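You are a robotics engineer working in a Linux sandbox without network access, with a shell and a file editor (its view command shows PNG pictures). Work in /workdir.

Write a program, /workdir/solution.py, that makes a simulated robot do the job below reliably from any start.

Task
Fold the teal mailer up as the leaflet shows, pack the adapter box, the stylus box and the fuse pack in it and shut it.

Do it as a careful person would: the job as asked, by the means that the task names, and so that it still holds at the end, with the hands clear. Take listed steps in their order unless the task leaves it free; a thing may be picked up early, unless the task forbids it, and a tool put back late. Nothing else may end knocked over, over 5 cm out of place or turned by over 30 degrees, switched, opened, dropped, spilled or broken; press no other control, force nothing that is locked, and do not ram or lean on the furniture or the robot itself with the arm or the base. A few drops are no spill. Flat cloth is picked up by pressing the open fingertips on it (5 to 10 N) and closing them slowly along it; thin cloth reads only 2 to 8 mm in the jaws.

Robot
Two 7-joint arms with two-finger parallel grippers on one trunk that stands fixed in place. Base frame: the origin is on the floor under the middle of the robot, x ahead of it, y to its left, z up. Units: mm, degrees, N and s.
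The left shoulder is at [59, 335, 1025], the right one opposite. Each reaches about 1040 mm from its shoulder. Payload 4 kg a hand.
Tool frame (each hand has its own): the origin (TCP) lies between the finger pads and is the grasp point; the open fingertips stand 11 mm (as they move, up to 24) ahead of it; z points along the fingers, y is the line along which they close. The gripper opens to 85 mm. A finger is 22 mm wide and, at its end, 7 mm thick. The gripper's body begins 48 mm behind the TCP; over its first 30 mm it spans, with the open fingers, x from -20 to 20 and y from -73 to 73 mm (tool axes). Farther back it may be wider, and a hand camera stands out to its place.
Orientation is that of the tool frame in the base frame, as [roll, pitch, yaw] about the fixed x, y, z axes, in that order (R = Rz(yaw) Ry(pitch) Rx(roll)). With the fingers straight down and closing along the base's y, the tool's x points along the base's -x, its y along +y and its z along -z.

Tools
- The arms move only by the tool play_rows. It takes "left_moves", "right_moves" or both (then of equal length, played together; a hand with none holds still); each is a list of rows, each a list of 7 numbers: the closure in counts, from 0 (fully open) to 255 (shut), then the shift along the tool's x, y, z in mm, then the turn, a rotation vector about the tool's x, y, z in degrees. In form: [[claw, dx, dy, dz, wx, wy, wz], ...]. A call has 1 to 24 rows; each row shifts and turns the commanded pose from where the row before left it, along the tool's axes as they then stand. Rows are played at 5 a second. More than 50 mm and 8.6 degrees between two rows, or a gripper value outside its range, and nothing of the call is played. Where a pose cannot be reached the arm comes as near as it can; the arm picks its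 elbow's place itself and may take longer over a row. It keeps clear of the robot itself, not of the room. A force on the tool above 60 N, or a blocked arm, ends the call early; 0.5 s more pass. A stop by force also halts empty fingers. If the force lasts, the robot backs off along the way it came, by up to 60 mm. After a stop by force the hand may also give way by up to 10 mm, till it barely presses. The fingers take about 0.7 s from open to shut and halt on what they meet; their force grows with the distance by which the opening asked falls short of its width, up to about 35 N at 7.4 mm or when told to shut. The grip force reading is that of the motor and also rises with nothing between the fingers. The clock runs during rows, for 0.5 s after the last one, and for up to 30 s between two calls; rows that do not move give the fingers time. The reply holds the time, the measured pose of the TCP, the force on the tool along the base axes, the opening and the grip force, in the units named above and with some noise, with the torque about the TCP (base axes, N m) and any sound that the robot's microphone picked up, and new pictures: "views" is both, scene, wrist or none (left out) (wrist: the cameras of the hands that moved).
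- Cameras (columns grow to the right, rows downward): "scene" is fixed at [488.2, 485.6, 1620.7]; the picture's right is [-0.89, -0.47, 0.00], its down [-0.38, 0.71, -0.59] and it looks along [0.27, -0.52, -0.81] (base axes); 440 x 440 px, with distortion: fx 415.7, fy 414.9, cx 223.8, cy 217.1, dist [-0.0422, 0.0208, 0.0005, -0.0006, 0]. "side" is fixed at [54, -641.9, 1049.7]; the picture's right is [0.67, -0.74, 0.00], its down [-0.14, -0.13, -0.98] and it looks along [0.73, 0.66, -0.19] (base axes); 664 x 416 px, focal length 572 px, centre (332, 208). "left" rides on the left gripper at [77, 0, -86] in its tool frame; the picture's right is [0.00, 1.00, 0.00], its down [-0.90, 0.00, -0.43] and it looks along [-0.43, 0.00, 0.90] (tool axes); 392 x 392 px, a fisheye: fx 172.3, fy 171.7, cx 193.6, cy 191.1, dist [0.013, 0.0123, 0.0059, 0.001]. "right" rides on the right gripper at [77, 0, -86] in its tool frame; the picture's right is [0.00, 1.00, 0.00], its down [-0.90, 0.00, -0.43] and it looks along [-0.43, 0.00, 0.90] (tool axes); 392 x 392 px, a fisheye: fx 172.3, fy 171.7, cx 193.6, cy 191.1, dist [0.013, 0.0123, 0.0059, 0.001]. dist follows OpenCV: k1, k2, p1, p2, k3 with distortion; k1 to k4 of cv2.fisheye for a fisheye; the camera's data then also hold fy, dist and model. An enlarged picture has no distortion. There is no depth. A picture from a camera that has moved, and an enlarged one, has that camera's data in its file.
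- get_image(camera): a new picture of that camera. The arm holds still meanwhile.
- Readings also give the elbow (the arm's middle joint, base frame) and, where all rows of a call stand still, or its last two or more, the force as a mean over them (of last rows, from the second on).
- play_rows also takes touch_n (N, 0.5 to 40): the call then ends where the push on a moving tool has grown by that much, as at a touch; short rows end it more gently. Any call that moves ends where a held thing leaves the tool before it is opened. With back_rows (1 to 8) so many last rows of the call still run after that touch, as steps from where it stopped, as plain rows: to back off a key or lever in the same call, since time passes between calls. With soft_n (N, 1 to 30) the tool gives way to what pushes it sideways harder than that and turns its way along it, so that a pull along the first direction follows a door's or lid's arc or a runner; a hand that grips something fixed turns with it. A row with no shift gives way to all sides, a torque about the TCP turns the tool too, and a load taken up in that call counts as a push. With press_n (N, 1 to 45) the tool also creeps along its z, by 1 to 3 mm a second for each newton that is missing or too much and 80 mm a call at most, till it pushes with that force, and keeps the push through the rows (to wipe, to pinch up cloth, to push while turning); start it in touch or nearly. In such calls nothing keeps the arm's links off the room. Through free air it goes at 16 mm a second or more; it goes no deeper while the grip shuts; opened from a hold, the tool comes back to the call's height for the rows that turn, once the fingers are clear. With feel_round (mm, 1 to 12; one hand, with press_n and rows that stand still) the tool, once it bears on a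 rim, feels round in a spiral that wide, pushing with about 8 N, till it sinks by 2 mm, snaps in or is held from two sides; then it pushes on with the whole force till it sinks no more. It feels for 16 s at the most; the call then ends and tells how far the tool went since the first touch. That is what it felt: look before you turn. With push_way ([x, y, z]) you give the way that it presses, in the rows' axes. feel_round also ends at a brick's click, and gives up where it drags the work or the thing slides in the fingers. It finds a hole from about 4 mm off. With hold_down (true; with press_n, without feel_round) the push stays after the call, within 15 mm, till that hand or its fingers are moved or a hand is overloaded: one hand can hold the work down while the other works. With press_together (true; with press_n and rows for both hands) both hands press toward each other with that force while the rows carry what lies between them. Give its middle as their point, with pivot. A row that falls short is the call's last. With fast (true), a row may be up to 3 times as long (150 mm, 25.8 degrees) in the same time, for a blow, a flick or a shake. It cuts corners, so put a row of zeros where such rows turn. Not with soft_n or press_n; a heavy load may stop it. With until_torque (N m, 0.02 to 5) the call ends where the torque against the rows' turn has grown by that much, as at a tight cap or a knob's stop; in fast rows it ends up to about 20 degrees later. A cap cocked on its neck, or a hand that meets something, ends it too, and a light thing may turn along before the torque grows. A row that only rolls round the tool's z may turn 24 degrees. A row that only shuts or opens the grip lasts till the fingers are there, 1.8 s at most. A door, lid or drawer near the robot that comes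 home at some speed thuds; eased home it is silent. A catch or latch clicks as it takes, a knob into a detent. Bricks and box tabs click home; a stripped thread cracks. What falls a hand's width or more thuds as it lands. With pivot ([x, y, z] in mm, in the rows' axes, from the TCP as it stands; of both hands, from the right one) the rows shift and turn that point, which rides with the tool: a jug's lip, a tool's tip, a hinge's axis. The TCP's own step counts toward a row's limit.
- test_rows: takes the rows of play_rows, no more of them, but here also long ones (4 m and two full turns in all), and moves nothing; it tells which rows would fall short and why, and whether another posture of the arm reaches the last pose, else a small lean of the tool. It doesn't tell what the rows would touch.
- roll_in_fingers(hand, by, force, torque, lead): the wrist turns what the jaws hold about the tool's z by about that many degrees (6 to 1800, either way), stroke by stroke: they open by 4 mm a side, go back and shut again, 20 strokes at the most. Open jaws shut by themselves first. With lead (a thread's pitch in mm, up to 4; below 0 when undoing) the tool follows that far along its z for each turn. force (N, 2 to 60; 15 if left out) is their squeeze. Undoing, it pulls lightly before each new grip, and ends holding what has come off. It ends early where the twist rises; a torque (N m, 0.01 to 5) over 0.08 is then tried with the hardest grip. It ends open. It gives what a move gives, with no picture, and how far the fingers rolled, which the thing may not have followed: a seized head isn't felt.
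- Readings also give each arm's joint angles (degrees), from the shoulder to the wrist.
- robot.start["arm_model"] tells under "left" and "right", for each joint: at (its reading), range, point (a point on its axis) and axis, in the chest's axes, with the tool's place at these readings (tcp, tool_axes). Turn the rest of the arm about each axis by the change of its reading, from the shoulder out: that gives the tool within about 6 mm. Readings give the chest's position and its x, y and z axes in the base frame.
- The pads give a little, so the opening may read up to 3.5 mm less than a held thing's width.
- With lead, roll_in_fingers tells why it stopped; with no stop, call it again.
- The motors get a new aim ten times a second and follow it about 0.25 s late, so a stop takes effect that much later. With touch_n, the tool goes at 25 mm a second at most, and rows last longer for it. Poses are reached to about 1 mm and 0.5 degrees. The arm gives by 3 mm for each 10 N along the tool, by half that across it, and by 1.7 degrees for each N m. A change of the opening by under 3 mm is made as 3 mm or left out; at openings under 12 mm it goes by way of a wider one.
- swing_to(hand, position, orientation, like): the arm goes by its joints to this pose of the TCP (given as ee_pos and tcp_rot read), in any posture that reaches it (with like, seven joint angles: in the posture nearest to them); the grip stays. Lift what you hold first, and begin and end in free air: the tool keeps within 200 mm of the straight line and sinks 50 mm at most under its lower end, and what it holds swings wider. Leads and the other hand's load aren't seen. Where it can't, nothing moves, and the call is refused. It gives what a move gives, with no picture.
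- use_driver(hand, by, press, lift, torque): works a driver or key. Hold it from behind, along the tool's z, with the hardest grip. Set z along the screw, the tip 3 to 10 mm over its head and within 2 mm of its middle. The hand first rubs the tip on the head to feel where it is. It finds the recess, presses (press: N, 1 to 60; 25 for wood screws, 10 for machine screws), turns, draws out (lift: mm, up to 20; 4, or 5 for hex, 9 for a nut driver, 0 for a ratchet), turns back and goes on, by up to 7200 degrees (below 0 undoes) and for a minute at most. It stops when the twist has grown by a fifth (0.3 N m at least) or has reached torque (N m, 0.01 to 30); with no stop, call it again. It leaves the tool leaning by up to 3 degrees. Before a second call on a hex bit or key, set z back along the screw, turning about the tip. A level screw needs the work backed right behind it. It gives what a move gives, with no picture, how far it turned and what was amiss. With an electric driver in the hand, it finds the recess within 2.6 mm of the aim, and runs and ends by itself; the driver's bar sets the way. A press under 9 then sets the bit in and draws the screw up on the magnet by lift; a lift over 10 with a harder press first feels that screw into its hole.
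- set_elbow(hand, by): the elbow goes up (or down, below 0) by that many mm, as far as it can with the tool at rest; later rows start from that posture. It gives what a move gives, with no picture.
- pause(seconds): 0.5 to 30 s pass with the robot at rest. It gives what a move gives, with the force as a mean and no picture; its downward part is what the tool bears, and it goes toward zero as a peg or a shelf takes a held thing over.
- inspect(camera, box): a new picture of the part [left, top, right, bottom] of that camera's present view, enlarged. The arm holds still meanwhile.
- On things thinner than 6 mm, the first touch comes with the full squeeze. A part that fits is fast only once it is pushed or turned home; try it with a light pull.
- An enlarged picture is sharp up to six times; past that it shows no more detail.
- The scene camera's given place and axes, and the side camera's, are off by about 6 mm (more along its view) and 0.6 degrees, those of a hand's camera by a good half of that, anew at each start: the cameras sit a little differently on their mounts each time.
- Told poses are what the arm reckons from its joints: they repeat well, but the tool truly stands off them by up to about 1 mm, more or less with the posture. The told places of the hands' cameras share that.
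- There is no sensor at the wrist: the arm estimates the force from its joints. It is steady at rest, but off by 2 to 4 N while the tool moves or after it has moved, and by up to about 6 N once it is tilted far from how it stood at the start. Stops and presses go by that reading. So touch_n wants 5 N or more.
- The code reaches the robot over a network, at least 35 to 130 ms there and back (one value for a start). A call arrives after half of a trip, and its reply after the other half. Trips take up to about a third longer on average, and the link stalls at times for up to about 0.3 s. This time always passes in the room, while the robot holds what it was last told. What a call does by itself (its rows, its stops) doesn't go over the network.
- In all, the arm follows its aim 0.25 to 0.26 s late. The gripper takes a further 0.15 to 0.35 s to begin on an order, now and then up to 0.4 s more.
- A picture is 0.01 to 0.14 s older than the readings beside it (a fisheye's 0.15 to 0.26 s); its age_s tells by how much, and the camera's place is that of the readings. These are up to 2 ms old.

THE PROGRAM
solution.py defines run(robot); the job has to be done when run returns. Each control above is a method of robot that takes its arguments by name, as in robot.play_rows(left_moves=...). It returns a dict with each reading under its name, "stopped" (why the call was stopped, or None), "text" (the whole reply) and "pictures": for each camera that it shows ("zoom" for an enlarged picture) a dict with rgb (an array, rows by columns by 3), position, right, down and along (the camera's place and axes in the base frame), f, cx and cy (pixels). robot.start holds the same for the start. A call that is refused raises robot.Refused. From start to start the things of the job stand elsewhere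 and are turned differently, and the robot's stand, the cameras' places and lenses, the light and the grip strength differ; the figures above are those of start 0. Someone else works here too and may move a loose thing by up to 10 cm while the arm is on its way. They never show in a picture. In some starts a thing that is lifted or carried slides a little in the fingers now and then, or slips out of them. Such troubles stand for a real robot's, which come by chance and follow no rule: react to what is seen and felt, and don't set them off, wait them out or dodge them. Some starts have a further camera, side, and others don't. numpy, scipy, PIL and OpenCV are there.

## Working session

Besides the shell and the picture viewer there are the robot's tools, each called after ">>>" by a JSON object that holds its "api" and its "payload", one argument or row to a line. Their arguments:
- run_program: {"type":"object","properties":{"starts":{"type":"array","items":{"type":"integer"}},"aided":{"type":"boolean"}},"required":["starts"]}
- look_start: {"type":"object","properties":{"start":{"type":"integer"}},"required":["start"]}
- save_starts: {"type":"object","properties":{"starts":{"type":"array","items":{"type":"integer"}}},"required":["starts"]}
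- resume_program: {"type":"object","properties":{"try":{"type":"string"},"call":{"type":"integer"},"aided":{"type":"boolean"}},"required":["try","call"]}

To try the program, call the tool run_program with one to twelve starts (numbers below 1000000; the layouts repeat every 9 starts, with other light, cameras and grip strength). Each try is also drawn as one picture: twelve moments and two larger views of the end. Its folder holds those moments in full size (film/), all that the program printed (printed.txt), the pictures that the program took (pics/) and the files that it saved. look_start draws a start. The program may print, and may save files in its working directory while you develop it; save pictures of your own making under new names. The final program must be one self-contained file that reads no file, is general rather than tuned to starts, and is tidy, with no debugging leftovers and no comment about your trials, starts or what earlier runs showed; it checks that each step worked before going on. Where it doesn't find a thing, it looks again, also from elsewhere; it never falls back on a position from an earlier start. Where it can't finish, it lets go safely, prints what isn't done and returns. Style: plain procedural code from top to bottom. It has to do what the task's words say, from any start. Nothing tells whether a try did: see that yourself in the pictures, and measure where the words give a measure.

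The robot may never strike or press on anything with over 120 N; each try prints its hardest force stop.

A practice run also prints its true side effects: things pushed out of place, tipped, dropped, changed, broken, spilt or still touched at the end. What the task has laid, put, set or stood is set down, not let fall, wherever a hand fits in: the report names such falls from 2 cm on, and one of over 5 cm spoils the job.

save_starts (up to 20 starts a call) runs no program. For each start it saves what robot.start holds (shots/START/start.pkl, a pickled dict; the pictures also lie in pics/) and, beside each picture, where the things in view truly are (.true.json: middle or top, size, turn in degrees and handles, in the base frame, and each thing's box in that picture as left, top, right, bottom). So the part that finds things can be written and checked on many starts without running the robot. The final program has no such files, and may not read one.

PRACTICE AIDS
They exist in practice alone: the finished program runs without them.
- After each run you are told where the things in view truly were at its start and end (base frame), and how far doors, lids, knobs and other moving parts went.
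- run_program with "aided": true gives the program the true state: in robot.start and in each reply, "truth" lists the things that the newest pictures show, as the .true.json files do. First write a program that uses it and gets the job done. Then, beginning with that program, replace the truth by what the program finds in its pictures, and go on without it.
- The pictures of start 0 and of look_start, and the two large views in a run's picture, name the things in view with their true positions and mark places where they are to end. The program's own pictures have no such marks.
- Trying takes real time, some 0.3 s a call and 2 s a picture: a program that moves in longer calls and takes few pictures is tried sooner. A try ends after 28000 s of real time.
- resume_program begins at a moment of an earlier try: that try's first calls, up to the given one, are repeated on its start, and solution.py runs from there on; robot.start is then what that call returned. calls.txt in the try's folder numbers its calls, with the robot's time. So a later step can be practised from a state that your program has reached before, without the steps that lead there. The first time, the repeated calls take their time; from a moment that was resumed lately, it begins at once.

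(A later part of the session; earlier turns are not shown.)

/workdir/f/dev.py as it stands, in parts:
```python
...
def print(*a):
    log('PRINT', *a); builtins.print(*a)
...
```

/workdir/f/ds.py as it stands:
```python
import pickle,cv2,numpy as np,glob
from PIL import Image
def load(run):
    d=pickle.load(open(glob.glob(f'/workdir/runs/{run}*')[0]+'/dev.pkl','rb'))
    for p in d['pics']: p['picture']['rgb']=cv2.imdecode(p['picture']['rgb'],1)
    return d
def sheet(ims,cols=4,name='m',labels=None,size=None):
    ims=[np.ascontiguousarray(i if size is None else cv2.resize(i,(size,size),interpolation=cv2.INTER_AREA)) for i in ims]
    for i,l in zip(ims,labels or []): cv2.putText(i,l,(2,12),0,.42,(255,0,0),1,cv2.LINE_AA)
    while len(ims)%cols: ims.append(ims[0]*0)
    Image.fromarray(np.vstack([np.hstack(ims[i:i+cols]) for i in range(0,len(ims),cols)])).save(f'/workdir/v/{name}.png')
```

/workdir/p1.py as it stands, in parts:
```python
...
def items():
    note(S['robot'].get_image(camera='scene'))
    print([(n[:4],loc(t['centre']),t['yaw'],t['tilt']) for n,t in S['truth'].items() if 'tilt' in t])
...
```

```bash
cd /workdir/f; grep -n "" c_steps.py | sed -n 356,378p; ls ../runs | tail -20; ls ../v | tail -20; nproc; free -g
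```

```text
356:    move(s, home[:2], mm=4)
357:    for pose in home[2:]:
358:        move(s, [pose], mm=3)
359:        if force(s)[2] > (36 if clicked() else 45):
360:            break
361:    rest = measured(s)
362:    move(s, [rest] + [shifted(rest, opening=28)] * 3 + [shifted(rest, back=70, opening=28)])
363:
364:
365:def clicked():
366:    return any('click' in sound for sound in S.heard)
367:
368:
369:def fold_side(s, place):
370:    hinges = [part(s, name) for name in ('outer wall', 'wall top', 'inner wall')]
371:    latched = lambda: S.angle[hinges[0]] > 82 and sum(S.angle[hinge] for hinge in hinges) > 258
372:    repeat(f'lift the {HAND[s]} side panel', lambda: latched() or side_end_height(s) > 17,
373:           lambda: lift_side(s, place), hinges)
374:    repeat(f'lock the {HAND[s]} side wall', latched, lambda: roll_side(s, place), hinges)
375:
376:
377:def wing_stick(s, u, v, height=122):
378:    level, down = cos_sin(20)
048_start4
049_start4
050_start4
051_start4
052_start4
053_start4
054_start4
055_start4
056_start1
056_start13
056_start22
057_start22
058_start1
059_start1
060_start22
061_start1
062_start22
063_start0
063_start4
063_start6
g.png
grip.png
leaf.png
m.png
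m2.png
raw.png
rect.png
sheet_left.png
sheet_right.png
sheet_scene.png
sheet_side.png
2
               total        used        free      shared  buff/cache   available
Mem:               3           0           3           0           0           3
Swap:              0           0           0
```

View /workdir/v/rect.png

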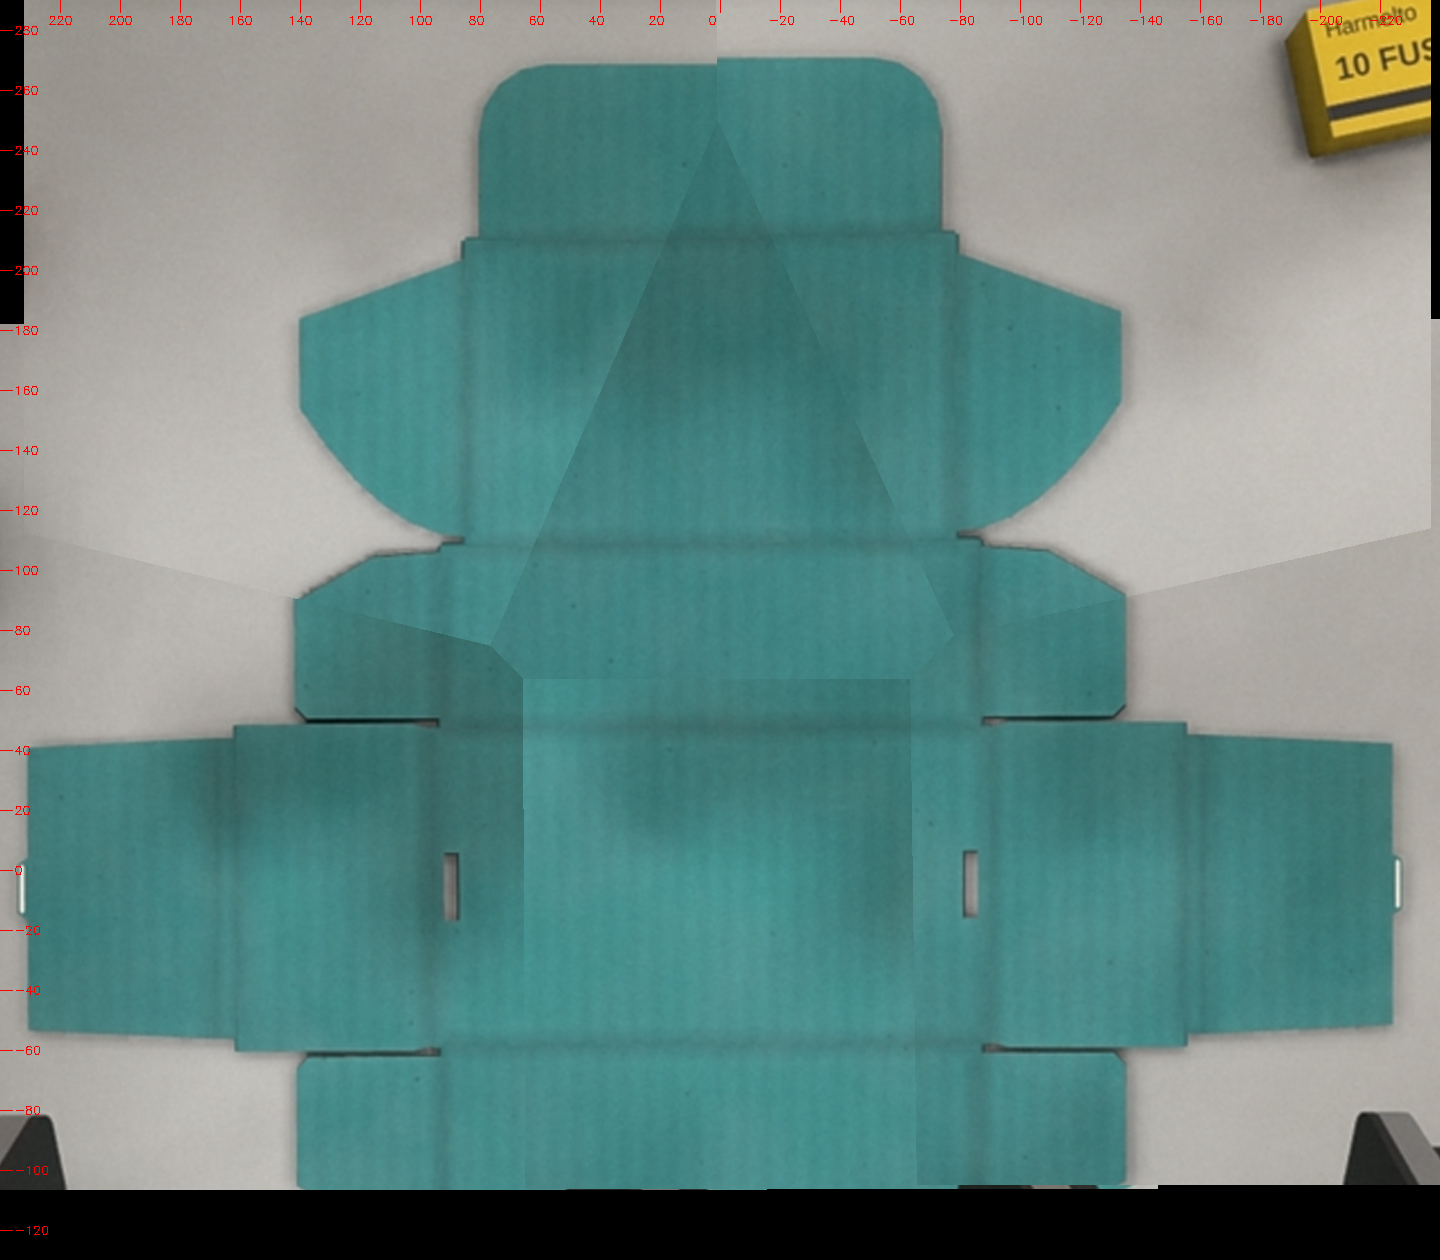

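```bash
cd /workdir/f; cat > /tmp/s1.py <<'E'
import sys; sys.path.insert(0,'/workdir/f')
from ds import *
d=load('063_start4')
P=d['pics']
for i,p in enumerate(P): print(i,p['call'],p['picture']['side'],p['stack'][:4],p['picture'].get('model'),round(p['picture']['f']),p['hinges'] and len(p['hinges']))
print({k:(v if k!='rgb' else v.shape) for k,v in P[1]['picture'].items()})
print(d['start']['pictures']['left'].keys())
sheet([p['picture']['rgb'] for p in P[:12]],4,labels=[str(i) for i in range(12)])
E
python3 /tmp/s1.py
```

```text
0 3 1 ['survey', 'g', 'run', 'run'] fisheye 172 ()
1 4 1 ['survey', 'g', 'run', 'run'] None 219 ()
2 5 -1 ['survey', 'g', 'run', 'run'] fisheye 172 ()
3 6 -1 ['survey', 'g', 'run', 'run'] None 175 ()
4 9 1 ['survey', 'g', 'run', 'run'] fisheye 172 ()
5 10 1 ['survey', 'g', 'run', 'run'] None 148 ()
6 11 -1 ['survey', 'g', 'run', 'run'] fisheye 172 ()
7 12 -1 ['survey', 'g', 'run', 'run'] None 152 ()
8 17 1 ['survey', 'g', 'run', 'run'] fisheye 172 ()
9 18 -1 ['survey', 'g', 'run', 'run'] fisheye 172 ()
10 19 -1 ['look', 'look', 'survey', 'g'] None 280 ()
11 20 1 ['look', 'look', 'survey', 'g'] None 278 ()
12 22 1 ['clear_away', '<lambda>', 'repeat', 'g'] fisheye 172 ()
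13 25 1 ['look_at_item', 'pick_up', 'relocate', 'clear_away'] None 362 ()
14 34 -1 ['find_item', '<lambda>', 'repeat', 'g'] fisheye 172 ()
15 38 -1 ['look', 'look', 'repeat', 'g'] None 280 ()
16 39 1 ['look', 'look', 'repeat', 'g'] None 279 ()
17 53 -1 ['look', 'look', 'repeat', 'g'] None 280 ()
18 54 1 ['look', 'look', 'repeat', 'g'] None 281 ()
19 57 -1 ['look', 'look', 'hold', 'lift_lid'] None 297 ()
20 61 -1 ['look', 'look', 'hold', 'lift_lid'] None 297 ()
21 74 1 ['look', 'look', 'lift_lid', '<lambda>'] None 285 ()
22 85 -1 ['look', 'look', 'repeat', 'g'] None 284 3
23 95 -1 ['look', 'look', 'repeat', 'g'] None 264 3
24 104 -1 ['look', 'look', 'repeat', 'g'] None 244 1
25 112 -1 ['look', 'look', 'hold', 'fold_ear'] None 237 ()
26 116 -1 ['look', 'look', 'hold', 'fold_ear'] None 238 ()
27 125 -1 ['look', 'look', 'repeat', 'g'] None 238 2
28 133 -1 ['look', 'look', 'repeat', 'g'] None 239 2
29 141 1 ['look', 'look', 'hold', 'fold_ear'] None 238 ()
30 145 1 ['look', 'look', 'hold', 'fold_ear'] None 238 ()
31 154 1 ['look', 'look', 'repeat', 'g'] None 235 2
32 162 1 ['look', 'look', 'repeat', 'g'] None 238 2
33 170 1 ['look', 'look', 'hold', 'lift_side'] None 237 ()
34 174 1 ['look', 'look', 'hold', 'lift_side'] None 237 ()
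35 183 1 ['look', 'look', 'repeat', 'g'] None 237 3
36 202 1 ['look', 'look', 'repeat', 'g'] None 238 3
37 219 1 ['look', 'look', 'repeat', 'g'] None 310 3
38 226 -1 ['look', 'look', 'hold', 'flatten_wing'] None 234 ()
39 230 -1 ['look', 'look', 'hold', 'flatten_wing'] None 234 ()
40 238 -1 ['look', 'look', 'repeat', 'g'] None 236 1
41 247 -1 ['look', 'look', 'repeat', 'g'] None 236 3
42 264 -1 ['look', 'look', 'repeat', 'g'] None 236 3
43 281 -1 ['look', 'look', 'repeat', 'g'] None 310 3
44 289 1 ['look_at_item', 'pick_up', 'put_in', 'step'] None 391 ()
45 296 -1 ['look', 'look', 'put_in', 'step'] None 311 ()
46 307 -1 ['look', 'look', 'pack', 'g'] None 311 ()
47 308 1 ['look', 'look', 'pack', 'g'] None 308 ()
48 309 -1 ['find_item', 'pack', 'g', 'run'] fisheye 172 ()
49 310 1 ['find_item', 'pack', 'g', 'run'] fisheye 172 ()
50 313 1 ['look_at_item', 'pick_up', 'relocate', 'fetch'] None 386 ()
51 325 -1 ['look', 'look', 'pack', 'g'] None 311 ()
52 326 1 ['look', 'look', 'pack', 'g'] None 312 ()
53 327 -1 ['find_item', 'pack', 'g', 'run'] fisheye 172 ()
54 328 1 ['find_item', 'pack', 'g', 'run'] fisheye 172 ()
55 331 1 ['look_at_item', 'pick_up', 'put_in', 'step'] None 394 ()
56 342 -1 ['look', 'look', 'pack', 'g'] None 311 ()
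57 343 1 ['look', 'look', 'pack', 'g'] None 310 ()
58 344 -1 ['find_item', 'pack', 'g', 'run'] fisheye 172 ()
59 345 1 ['find_item', 'pack', 'g', 'run'] fisheye 172 ()
60 348 1 ['look_at_item', 'pick_up', 'put_in', 'step'] None 302 ()
61 355 -1 ['look', 'look', 'put_in', 'step'] None 311 ()
62 366 -1 ['look', 'look', 'pack', 'g'] None 311 ()
63 367 1 ['look', 'look', 'pack', 'g'] None 310 ()
64 368 -1 ['find_item', 'pack', 'g', 'run'] fisheye 172 ()
65 369 1 ['find_item', 'pack', 'g', 'run'] fisheye 172 ()
66 372 -1 ['look_at_item', 'pick_up', 'put_in', 'step'] None 317 ()
67 379 1 ['look', 'look', 'put_in', 'step'] None 310 ()
68 388 -1 ['look', 'look', 'pack', 'g'] None 312 ()
69 389 1 ['look', 'look', 'pack', 'g'] None 310 ()
70 390 -1 ['find_item', 'pack', 'g', 'run'] fisheye 172 ()
71 391 1 ['find_item', 'pack', 'g', 'run'] fisheye 172 ()
72 394 -1 ['look', 'look', 'hold', 'fold_tuck'] None 312 ()
73 398 -1 ['look', 'look', 'hold', 'fold_tuck'] None 312 ()
74 407 -1 ['look', 'look', 'repeat', 'g'] None 314 2
75 416 -1 ['look', 'look', 'repeat', 'g'] None 349 2
76 424 1 ['look', 'look', 'hold', 'fold_wing'] None 360 ()
77 428 1 ['look', 'look', 'hold', 'fold_wing'] None 364 ()
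78 437 1 ['look', 'look', 'repeat', 'g'] None 362 2
79 445 1 ['look', 'look', 'hold', 'press_lid'] None 390 ()
80 449 1 ['look', 'look', 'hold', 'press_lid'] None 390 ()
81 464 1 ['look', 'look', 'repeat', 'g'] None 396 2
{'position': array([ 548.5,  147.3, 1113.2]), 'right': array([-6.388e-01,  7.694e-01, -6.000e-04]), 'down': array([0.7207, 0.5986, 0.3496]), 'along': array([ 0.2693,  0.2229, -0.9369]), 'f': 219.2, 'cx': 308.2, 'cy': 309.8, 'age_s': 0.199, 'rgb': (392, 392, 3), 'side': 1, 'hands': {1: (array([ 600.4,  190.7, 1021.1]), array([[-0.76535997, -0.64022559, -0.06584302],
       [-0.63767389,  0.76818498, -0.05713006],
       [ 0.08715574, -0.00173869, -0.99619318]]), 85.1), -1: (array([ 601.4, -191.3, 1020.8]), array([[-0.76276937,  0.64266313, -0.07188174],
       [ 0.6400395 ,  0.7661469 ,  0.05803758],
       [ 0.09237059, -0.00173787, -0.99572318]]), 85.1)}}
dict_keys(['position', 'right', 'down', 'along', 'f', 'cx', 'cy', 'fy', 'dist', 'model', 'age_s', 'rgb'])
```

View /workdir/v/m.png

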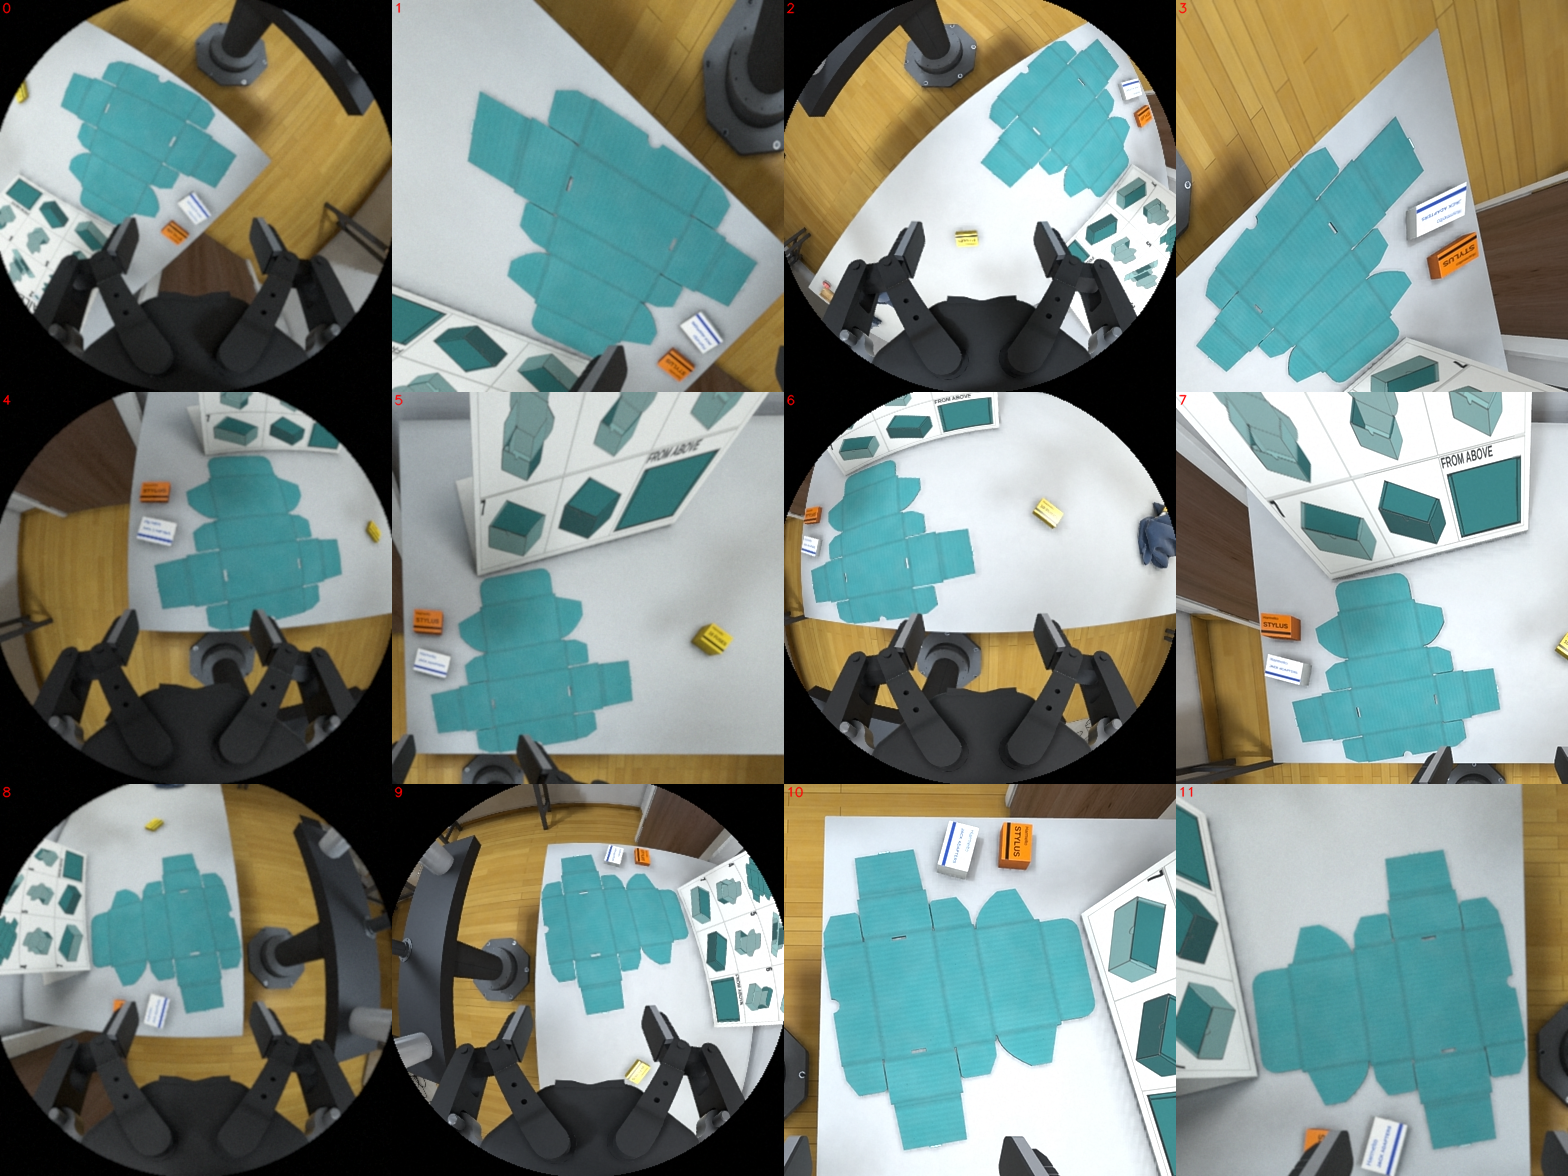

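```bash
cd /workdir/f; cat > /tmp/s1.py <<'E'
import sys; sys.path.insert(0,'/workdir/f')
from ds import *
d=load('063_start4')
P=d['pics']
idx=[20,21,22,23,24,27,28,31,32,35,36,37,40,41,42,43]
sheet([P[i]['picture']['rgb'] for i in idx],4,labels=[str(i) for i in idx])
idx=[13,44,46,47,48,60,62,68,69,73,74,75,78,80,81,66]
sheet([P[i]['picture']['rgb'] for i in idx],4,name='m2',labels=[str(i) for i in idx])
E
python3 /tmp/s1.py
```

```text
(no output)
```

View /workdir/v/m.png

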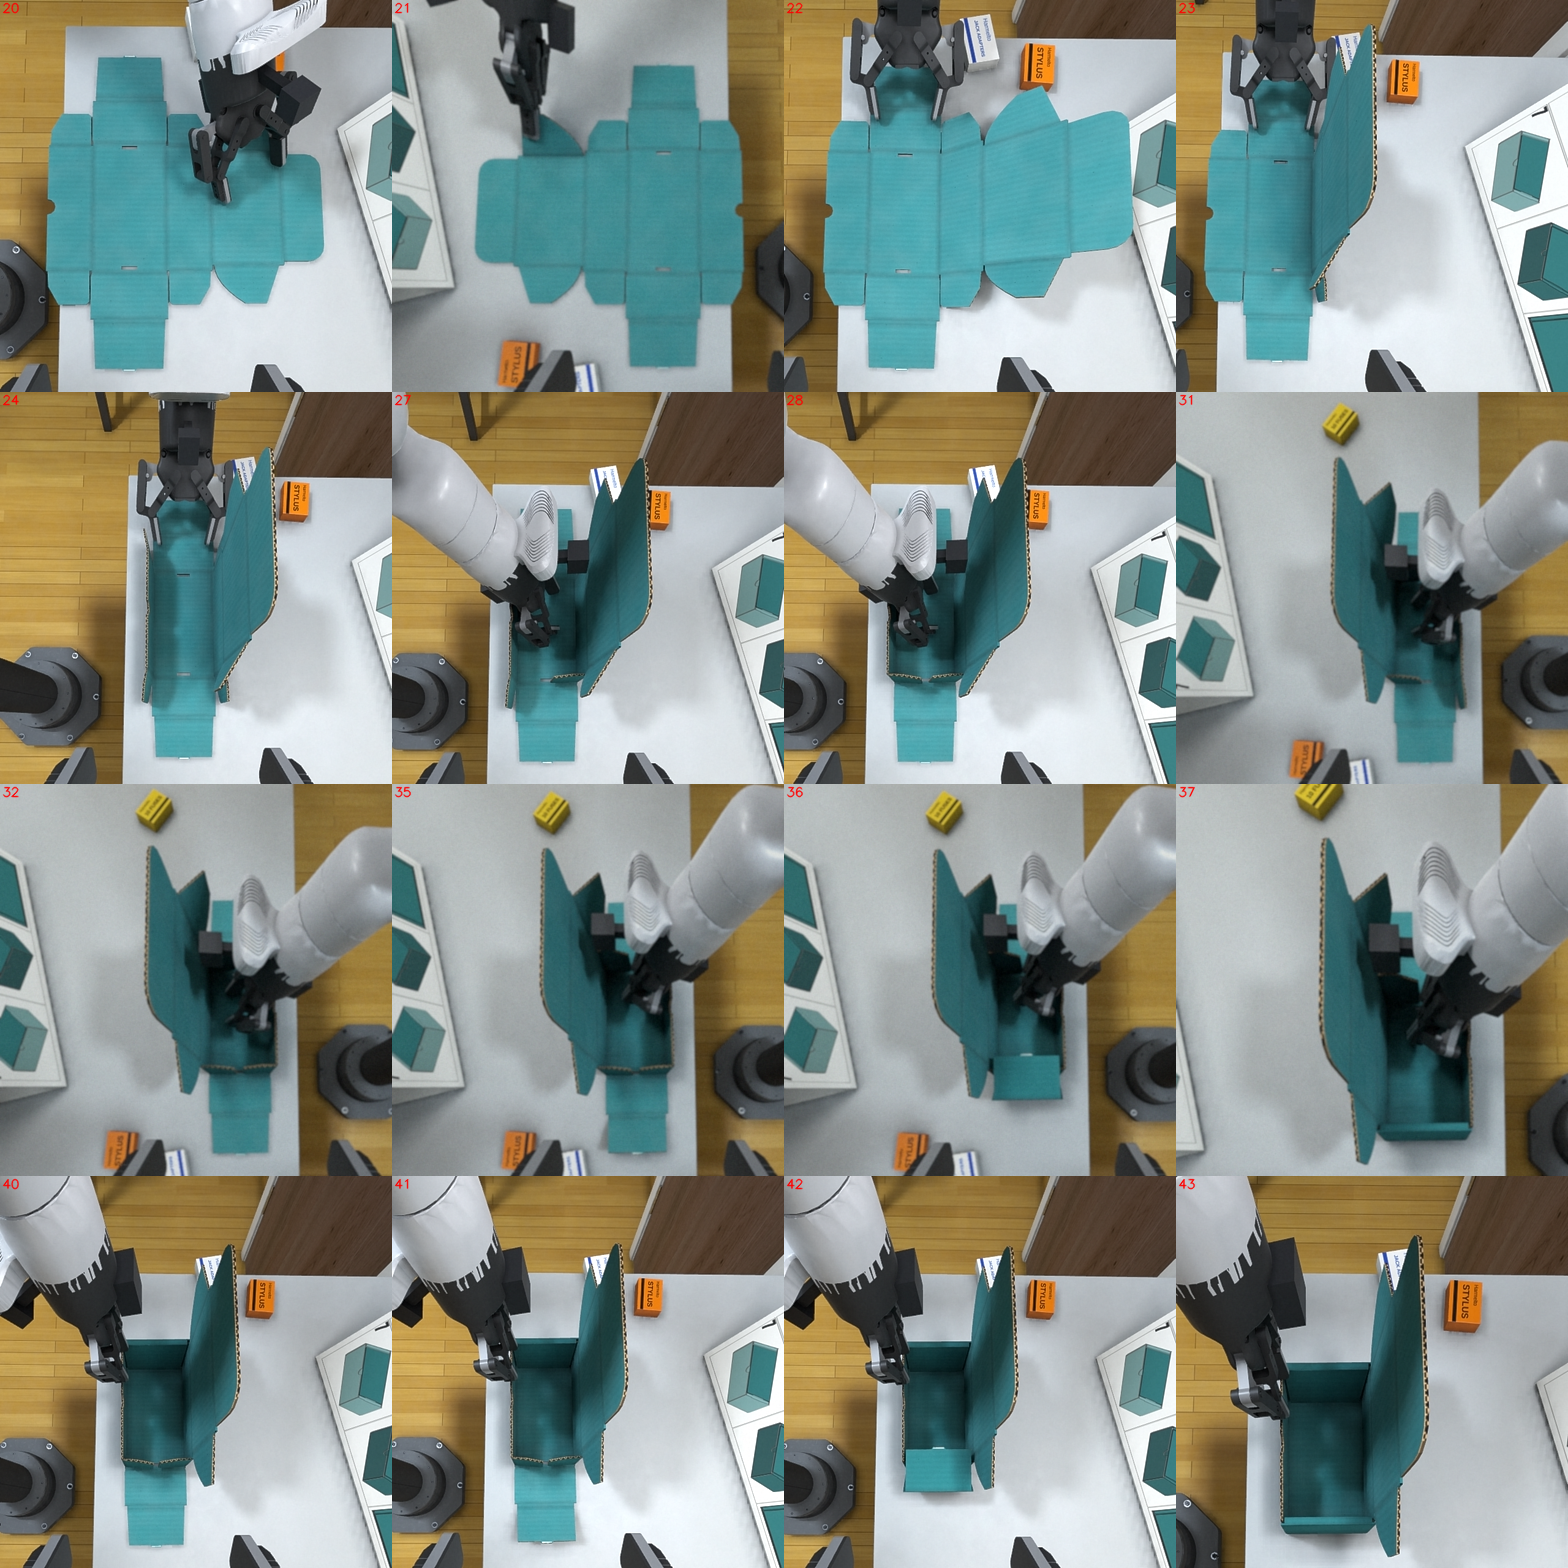

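View /workdir/v/m2.png

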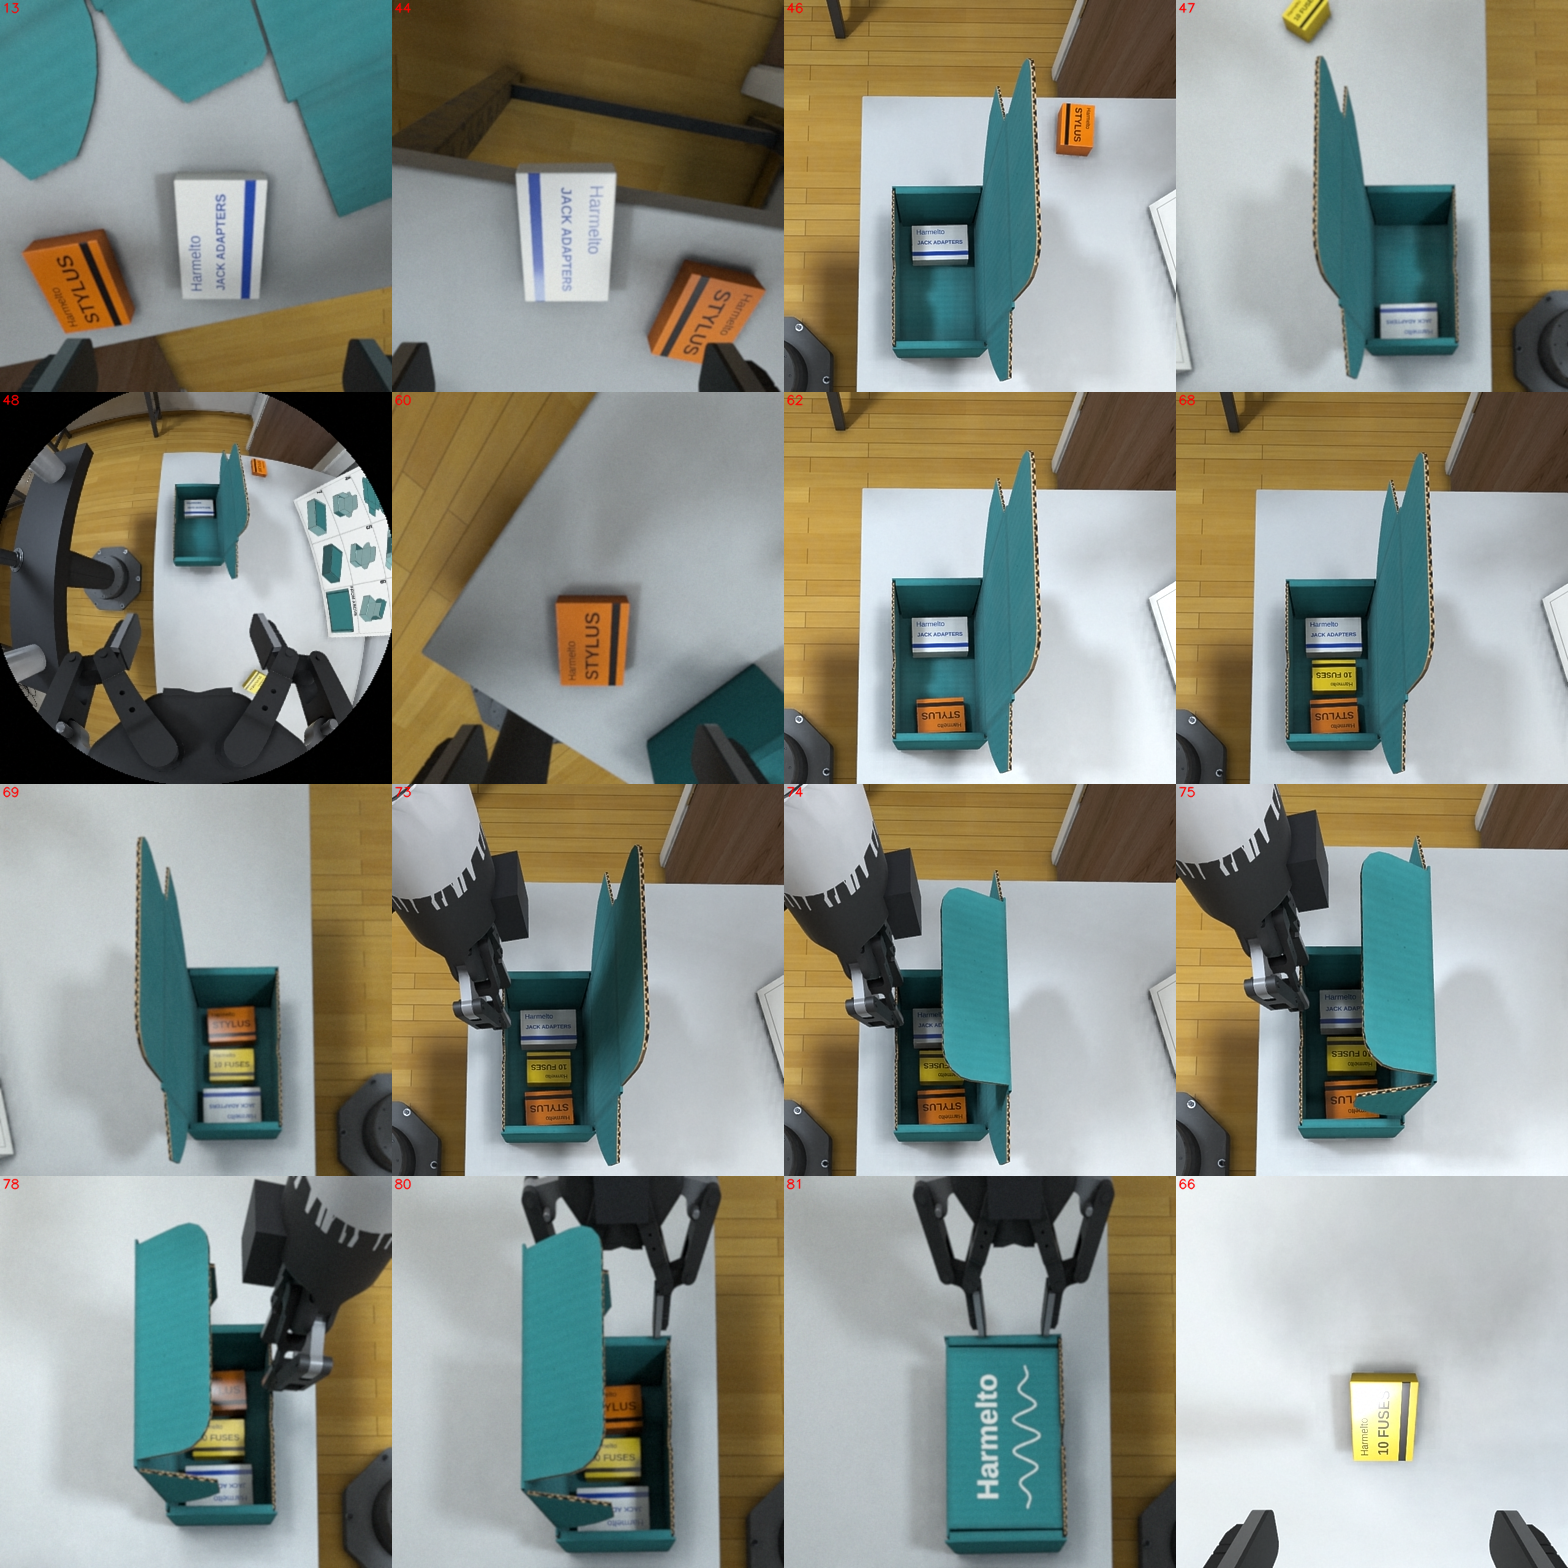

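```bash
cd /workdir/f; cat > /tmp/s1.py <<'E'
import sys; sys.path.insert(0,'/workdir/f')
from ds import *
d=load('063_start4')
P=d['pics']
for n,t in P[1]['truth'].items(): print(n,t)
print()
for n,t in P[43]['truth'].items(): print(n,{k:v for k,v in t.items() if k in('centre','now','size','yaw','tilt')})
print([k for k in d['start']]); print(d['start']['pictures']['left']|{'rgb':0})
E
python3 /tmp/s1.py
```

```text
teal mailer {'name': 'teal mailer', 'centre': [612.0, 42.0, 741.0], 'size': [186.0, 103.0, 3.0], 'yaw': -80.0, 'tilt': 0, 'foot_top_z': [740.0, 743.0]}
adapter box {'name': 'adapter box', 'centre': [686.0, 264.0, 748.0], 'size': [72.0, 46.0, 16.0], 'yaw': -105.0, 'tilt': 0, 'foot_top_z': [740.0, 756.0]}
inside {'name': 'teal mailer inside', 'top': [616.0, 43.0, 743.0], 'size': [142.0, 76.0], 'yaw': -80.0}
stylus box {'name': 'stylus box', 'centre': [774.0, 272.0, 748.0], 'size': [60.0, 44.0, 16.0], 'yaw': -94.0, 'tilt': 0, 'foot_top_z': [740.0, 756.0]}
fuse pack {'name': 'fuse pack', 'centre': [736.0, -339.0, 748.0], 'size': [56.0, 40.0, 16.0], 'yaw': -124.0, 'tilt': 0, 'foot_top_z': [740.0, 756.0]}
right front ear {'name': 'teal mailer right front ear', 'centre': [550.0, -82.0, 741.0], 'handles': [[557.0, -98.0, 741.0]], 'moves': 'turns', 'axis': [-0.99, -0.17, 0.0], 'pivot': [544.0, -60.0, 741.0], 'now': -0.0, 'shut_open': [90.0, 0.0]}
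right wall top {'name': 'teal mailer right wall top', 'centre': [639.0, -115.0, 741.0], 'moves': 'turns', 'axis': [-0.99, -0.17, 0.0], 'pivot': [638.0, -112.0, 741.0], 'now': -0.0, 'shut_open': [90.0, 0.0]}
left inner wall {'name': 'teal mailer left inner wall', 'centre': [579.0, 233.0, 741.0], 'handles': [[575.0, 256.0, 741.0]], 'moves': 'turns', 'axis': [0.99, 0.17, 0.0], 'pivot': [584.0, 203.0, 741.0], 'now': -0.0, 'shut_open': [90.0, 0.0]}
right outer wall {'name': 'teal mailer right outer wall', 'centre': [633.0, -81.0, 741.0], 'moves': 'turns', 'axis': [-0.99, -0.17, 0.0], 'pivot': [628.0, -50.0, 741.0], 'now': -0.0, 'shut_open': [90.0, 0.0]}
left front ear {'name': 'teal mailer left front ear', 'centre': [512.0, 139.0, 741.0], 'handles': [[513.0, 157.0, 741.0]], 'moves': 'turns', 'axis': [0.99, 0.17, 0.0], 'pivot': [514.0, 117.0, 741.0], 'now': -0.0, 'shut_open': [90.0, 0.0]}
right inner wall {'name': 'teal mailer right inner wall', 'centre': [645.0, -149.0, 741.0], 'handles': [[649.0, -172.0, 741.0]], 'moves': 'turns', 'axis': [-0.99, -0.17, 0.0], 'pivot': [639.0, -118.0, 741.0], 'now': -0.0, 'shut_open': [90.0, 0.0]}
left wall top {'name': 'teal mailer left wall top', 'centre': [585.0, 200.0, 741.0], 'moves': 'turns', 'axis': [0.99, 0.17, 0.0], 'pivot': [585.0, 196.0, 741.0], 'now': -0.0, 'shut_open': [90.0, 0.0]}
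left outer wall {'name': 'teal mailer left outer wall', 'centre': [591.0, 166.0, 741.0], 'moves': 'turns', 'axis': [0.99, 0.17, 0.0], 'pivot': [596.0, 134.0, 741.0], 'now': -0.0, 'shut_open': [90.0, 0.0]}
front wall {'name': 'teal mailer front wall', 'centre': [530.0, 28.0, 741.0], 'moves': 'turns', 'axis': [-0.17, 0.99, 0.0], 'pivot': [561.0, 34.0, 741.0], 'now': 0.0, 'shut_open': [90.0, 0.0]}
right back ear {'name': 'teal mailer right back ear', 'centre': [711.0, -55.0, 741.0], 'handles': [[710.0, -72.0, 741.0]], 'moves': 'turns', 'axis': [-0.99, -0.17, 0.0], 'pivot': [710.0, -32.0, 741.0], 'now': 0.0, 'shut_open': [90.0, 0.0]}
left back ear {'name': 'teal mailer left back ear', 'centre': [673.0, 167.0, 741.0], 'handles': [[667.0, 183.0, 741.0]], 'moves': 'turns', 'axis': [0.99, 0.17, 0.0], 'pivot': [679.0, 145.0, 741.0], 'now': 0.0, 'shut_open': [90.0, 0.0]}
left lid wing {'name': 'teal mailer left lid wing', 'centre': [756.0, 174.0, 741.0], 'handles': [[762.0, 198.0, 741.0]], 'moves': 'turns', 'axis': [0.99, 0.17, 0.0], 'pivot': [758.0, 151.0, 741.0], 'now': 0.0, 'shut_open': [90.0, 0.0]}
back wall {'name': 'teal mailer back wall', 'centre': [694.0, 56.0, 741.0], 'moves': 'turns', 'axis': [0.17, -0.99, 0.0], 'pivot': [663.0, 51.0, 741.0], 'now': -0.0, 'shut_open': [90.0, 0.0]}

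teal mailer {'centre': [586.0, 53.0, 742.0], 'size': [186.0, 103.0, 3.0], 'yaw': -89.0, 'tilt': 0}
adapter box {'centre': [686.0, 310.0, 748.0], 'size': [72.0, 46.0, 16.0], 'yaw': -80.0, 'tilt': 0}
inside {'size': [142.0, 76.0], 'yaw': -89.0}
stylus box {'centre': [774.0, 272.0, 748.0], 'size': [60.0, 44.0, 16.0], 'yaw': -94.0, 'tilt': 0}
fuse pack {'centre': [736.0, -339.0, 748.0], 'size': [56.0, 40.0, 16.0], 'yaw': -124.0, 'tilt': 0}
right front ear {'centre': [558.0, -38.0, 772.0], 'now': 89.4}
right wall top {'centre': [587.0, -38.0, 804.0], 'now': 93.3}
left inner wall {'centre': [585.0, 139.0, 774.0], 'now': 86.3}
right outer wall {'centre': [587.0, -41.0, 773.0], 'now': 89.6}
left front ear {'centre': [556.0, 142.0, 772.0], 'now': 89.4}
right inner wall {'centre': [587.0, -34.0, 774.0], 'now': 86.0}
left wall top {'centre': [585.0, 143.0, 804.0], 'now': 93.1}
left outer wall {'centre': [585.0, 146.0, 773.0], 'now': 89.6}
front wall {'centre': [534.0, 52.0, 773.0], 'now': 89.6}
right back ear {'centre': [617.0, -37.0, 772.0], 'now': 89.4}
left back ear {'centre': [614.0, 143.0, 772.0], 'now': 89.4}
left lid wing {'centre': [638.0, 158.0, 855.0], 'now': 0.3}
back wall {'centre': [638.0, 53.0, 773.0], 'now': 89.4}
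lid {'centre': [639.0, 53.0, 855.0], 'now': -0.7}
tuck flap {'centre': [641.0, 53.0, 932.0], 'now': 0.1}
right lid wing {'centre': [642.0, -52.0, 854.0], 'now': -3.4}
mailer leaflet {'centre': [1016.0, -14.0, 873.0], 'size': [420.0, 193.0, 265.0], 'yaw': -76.0, 'tilt': 0}
['stopped', 'text', 'clock', 'left_ee_pos', 'left_tcp_rot', 'left_ft_force', 'left_torque', 'left_grip_width', 'left_gripper_force', 'left_joint angles', 'left_elbow', 'right_ee_pos', 'right_tcp_rot', 'right_ft_force', 'right_torque', 'right_grip_width', 'right_gripper_force', 'right_joint angles', 'right_elbow', 'chest position', 'chest axes', 'truth', 'pictures', 'arm_model']
{'position': array([ 415.5,  233.3, 1120.9]), 'right': array([ 8.0e-04,  1.0e+00, -1.9e-03]), 'down': array([0.903 , 0.    , 0.4296]), 'along': array([ 0.4296, -0.0021, -0.903 ]), 'f': 172.3, 'cx': 193.6, 'cy': 191.1, 'fy': 171.7, 'dist': array([0.013 , 0.0123, 0.0059, 0.001 ]), 'model': 'fisheye', 'age_s': 0.194, 'rgb': 0}
```

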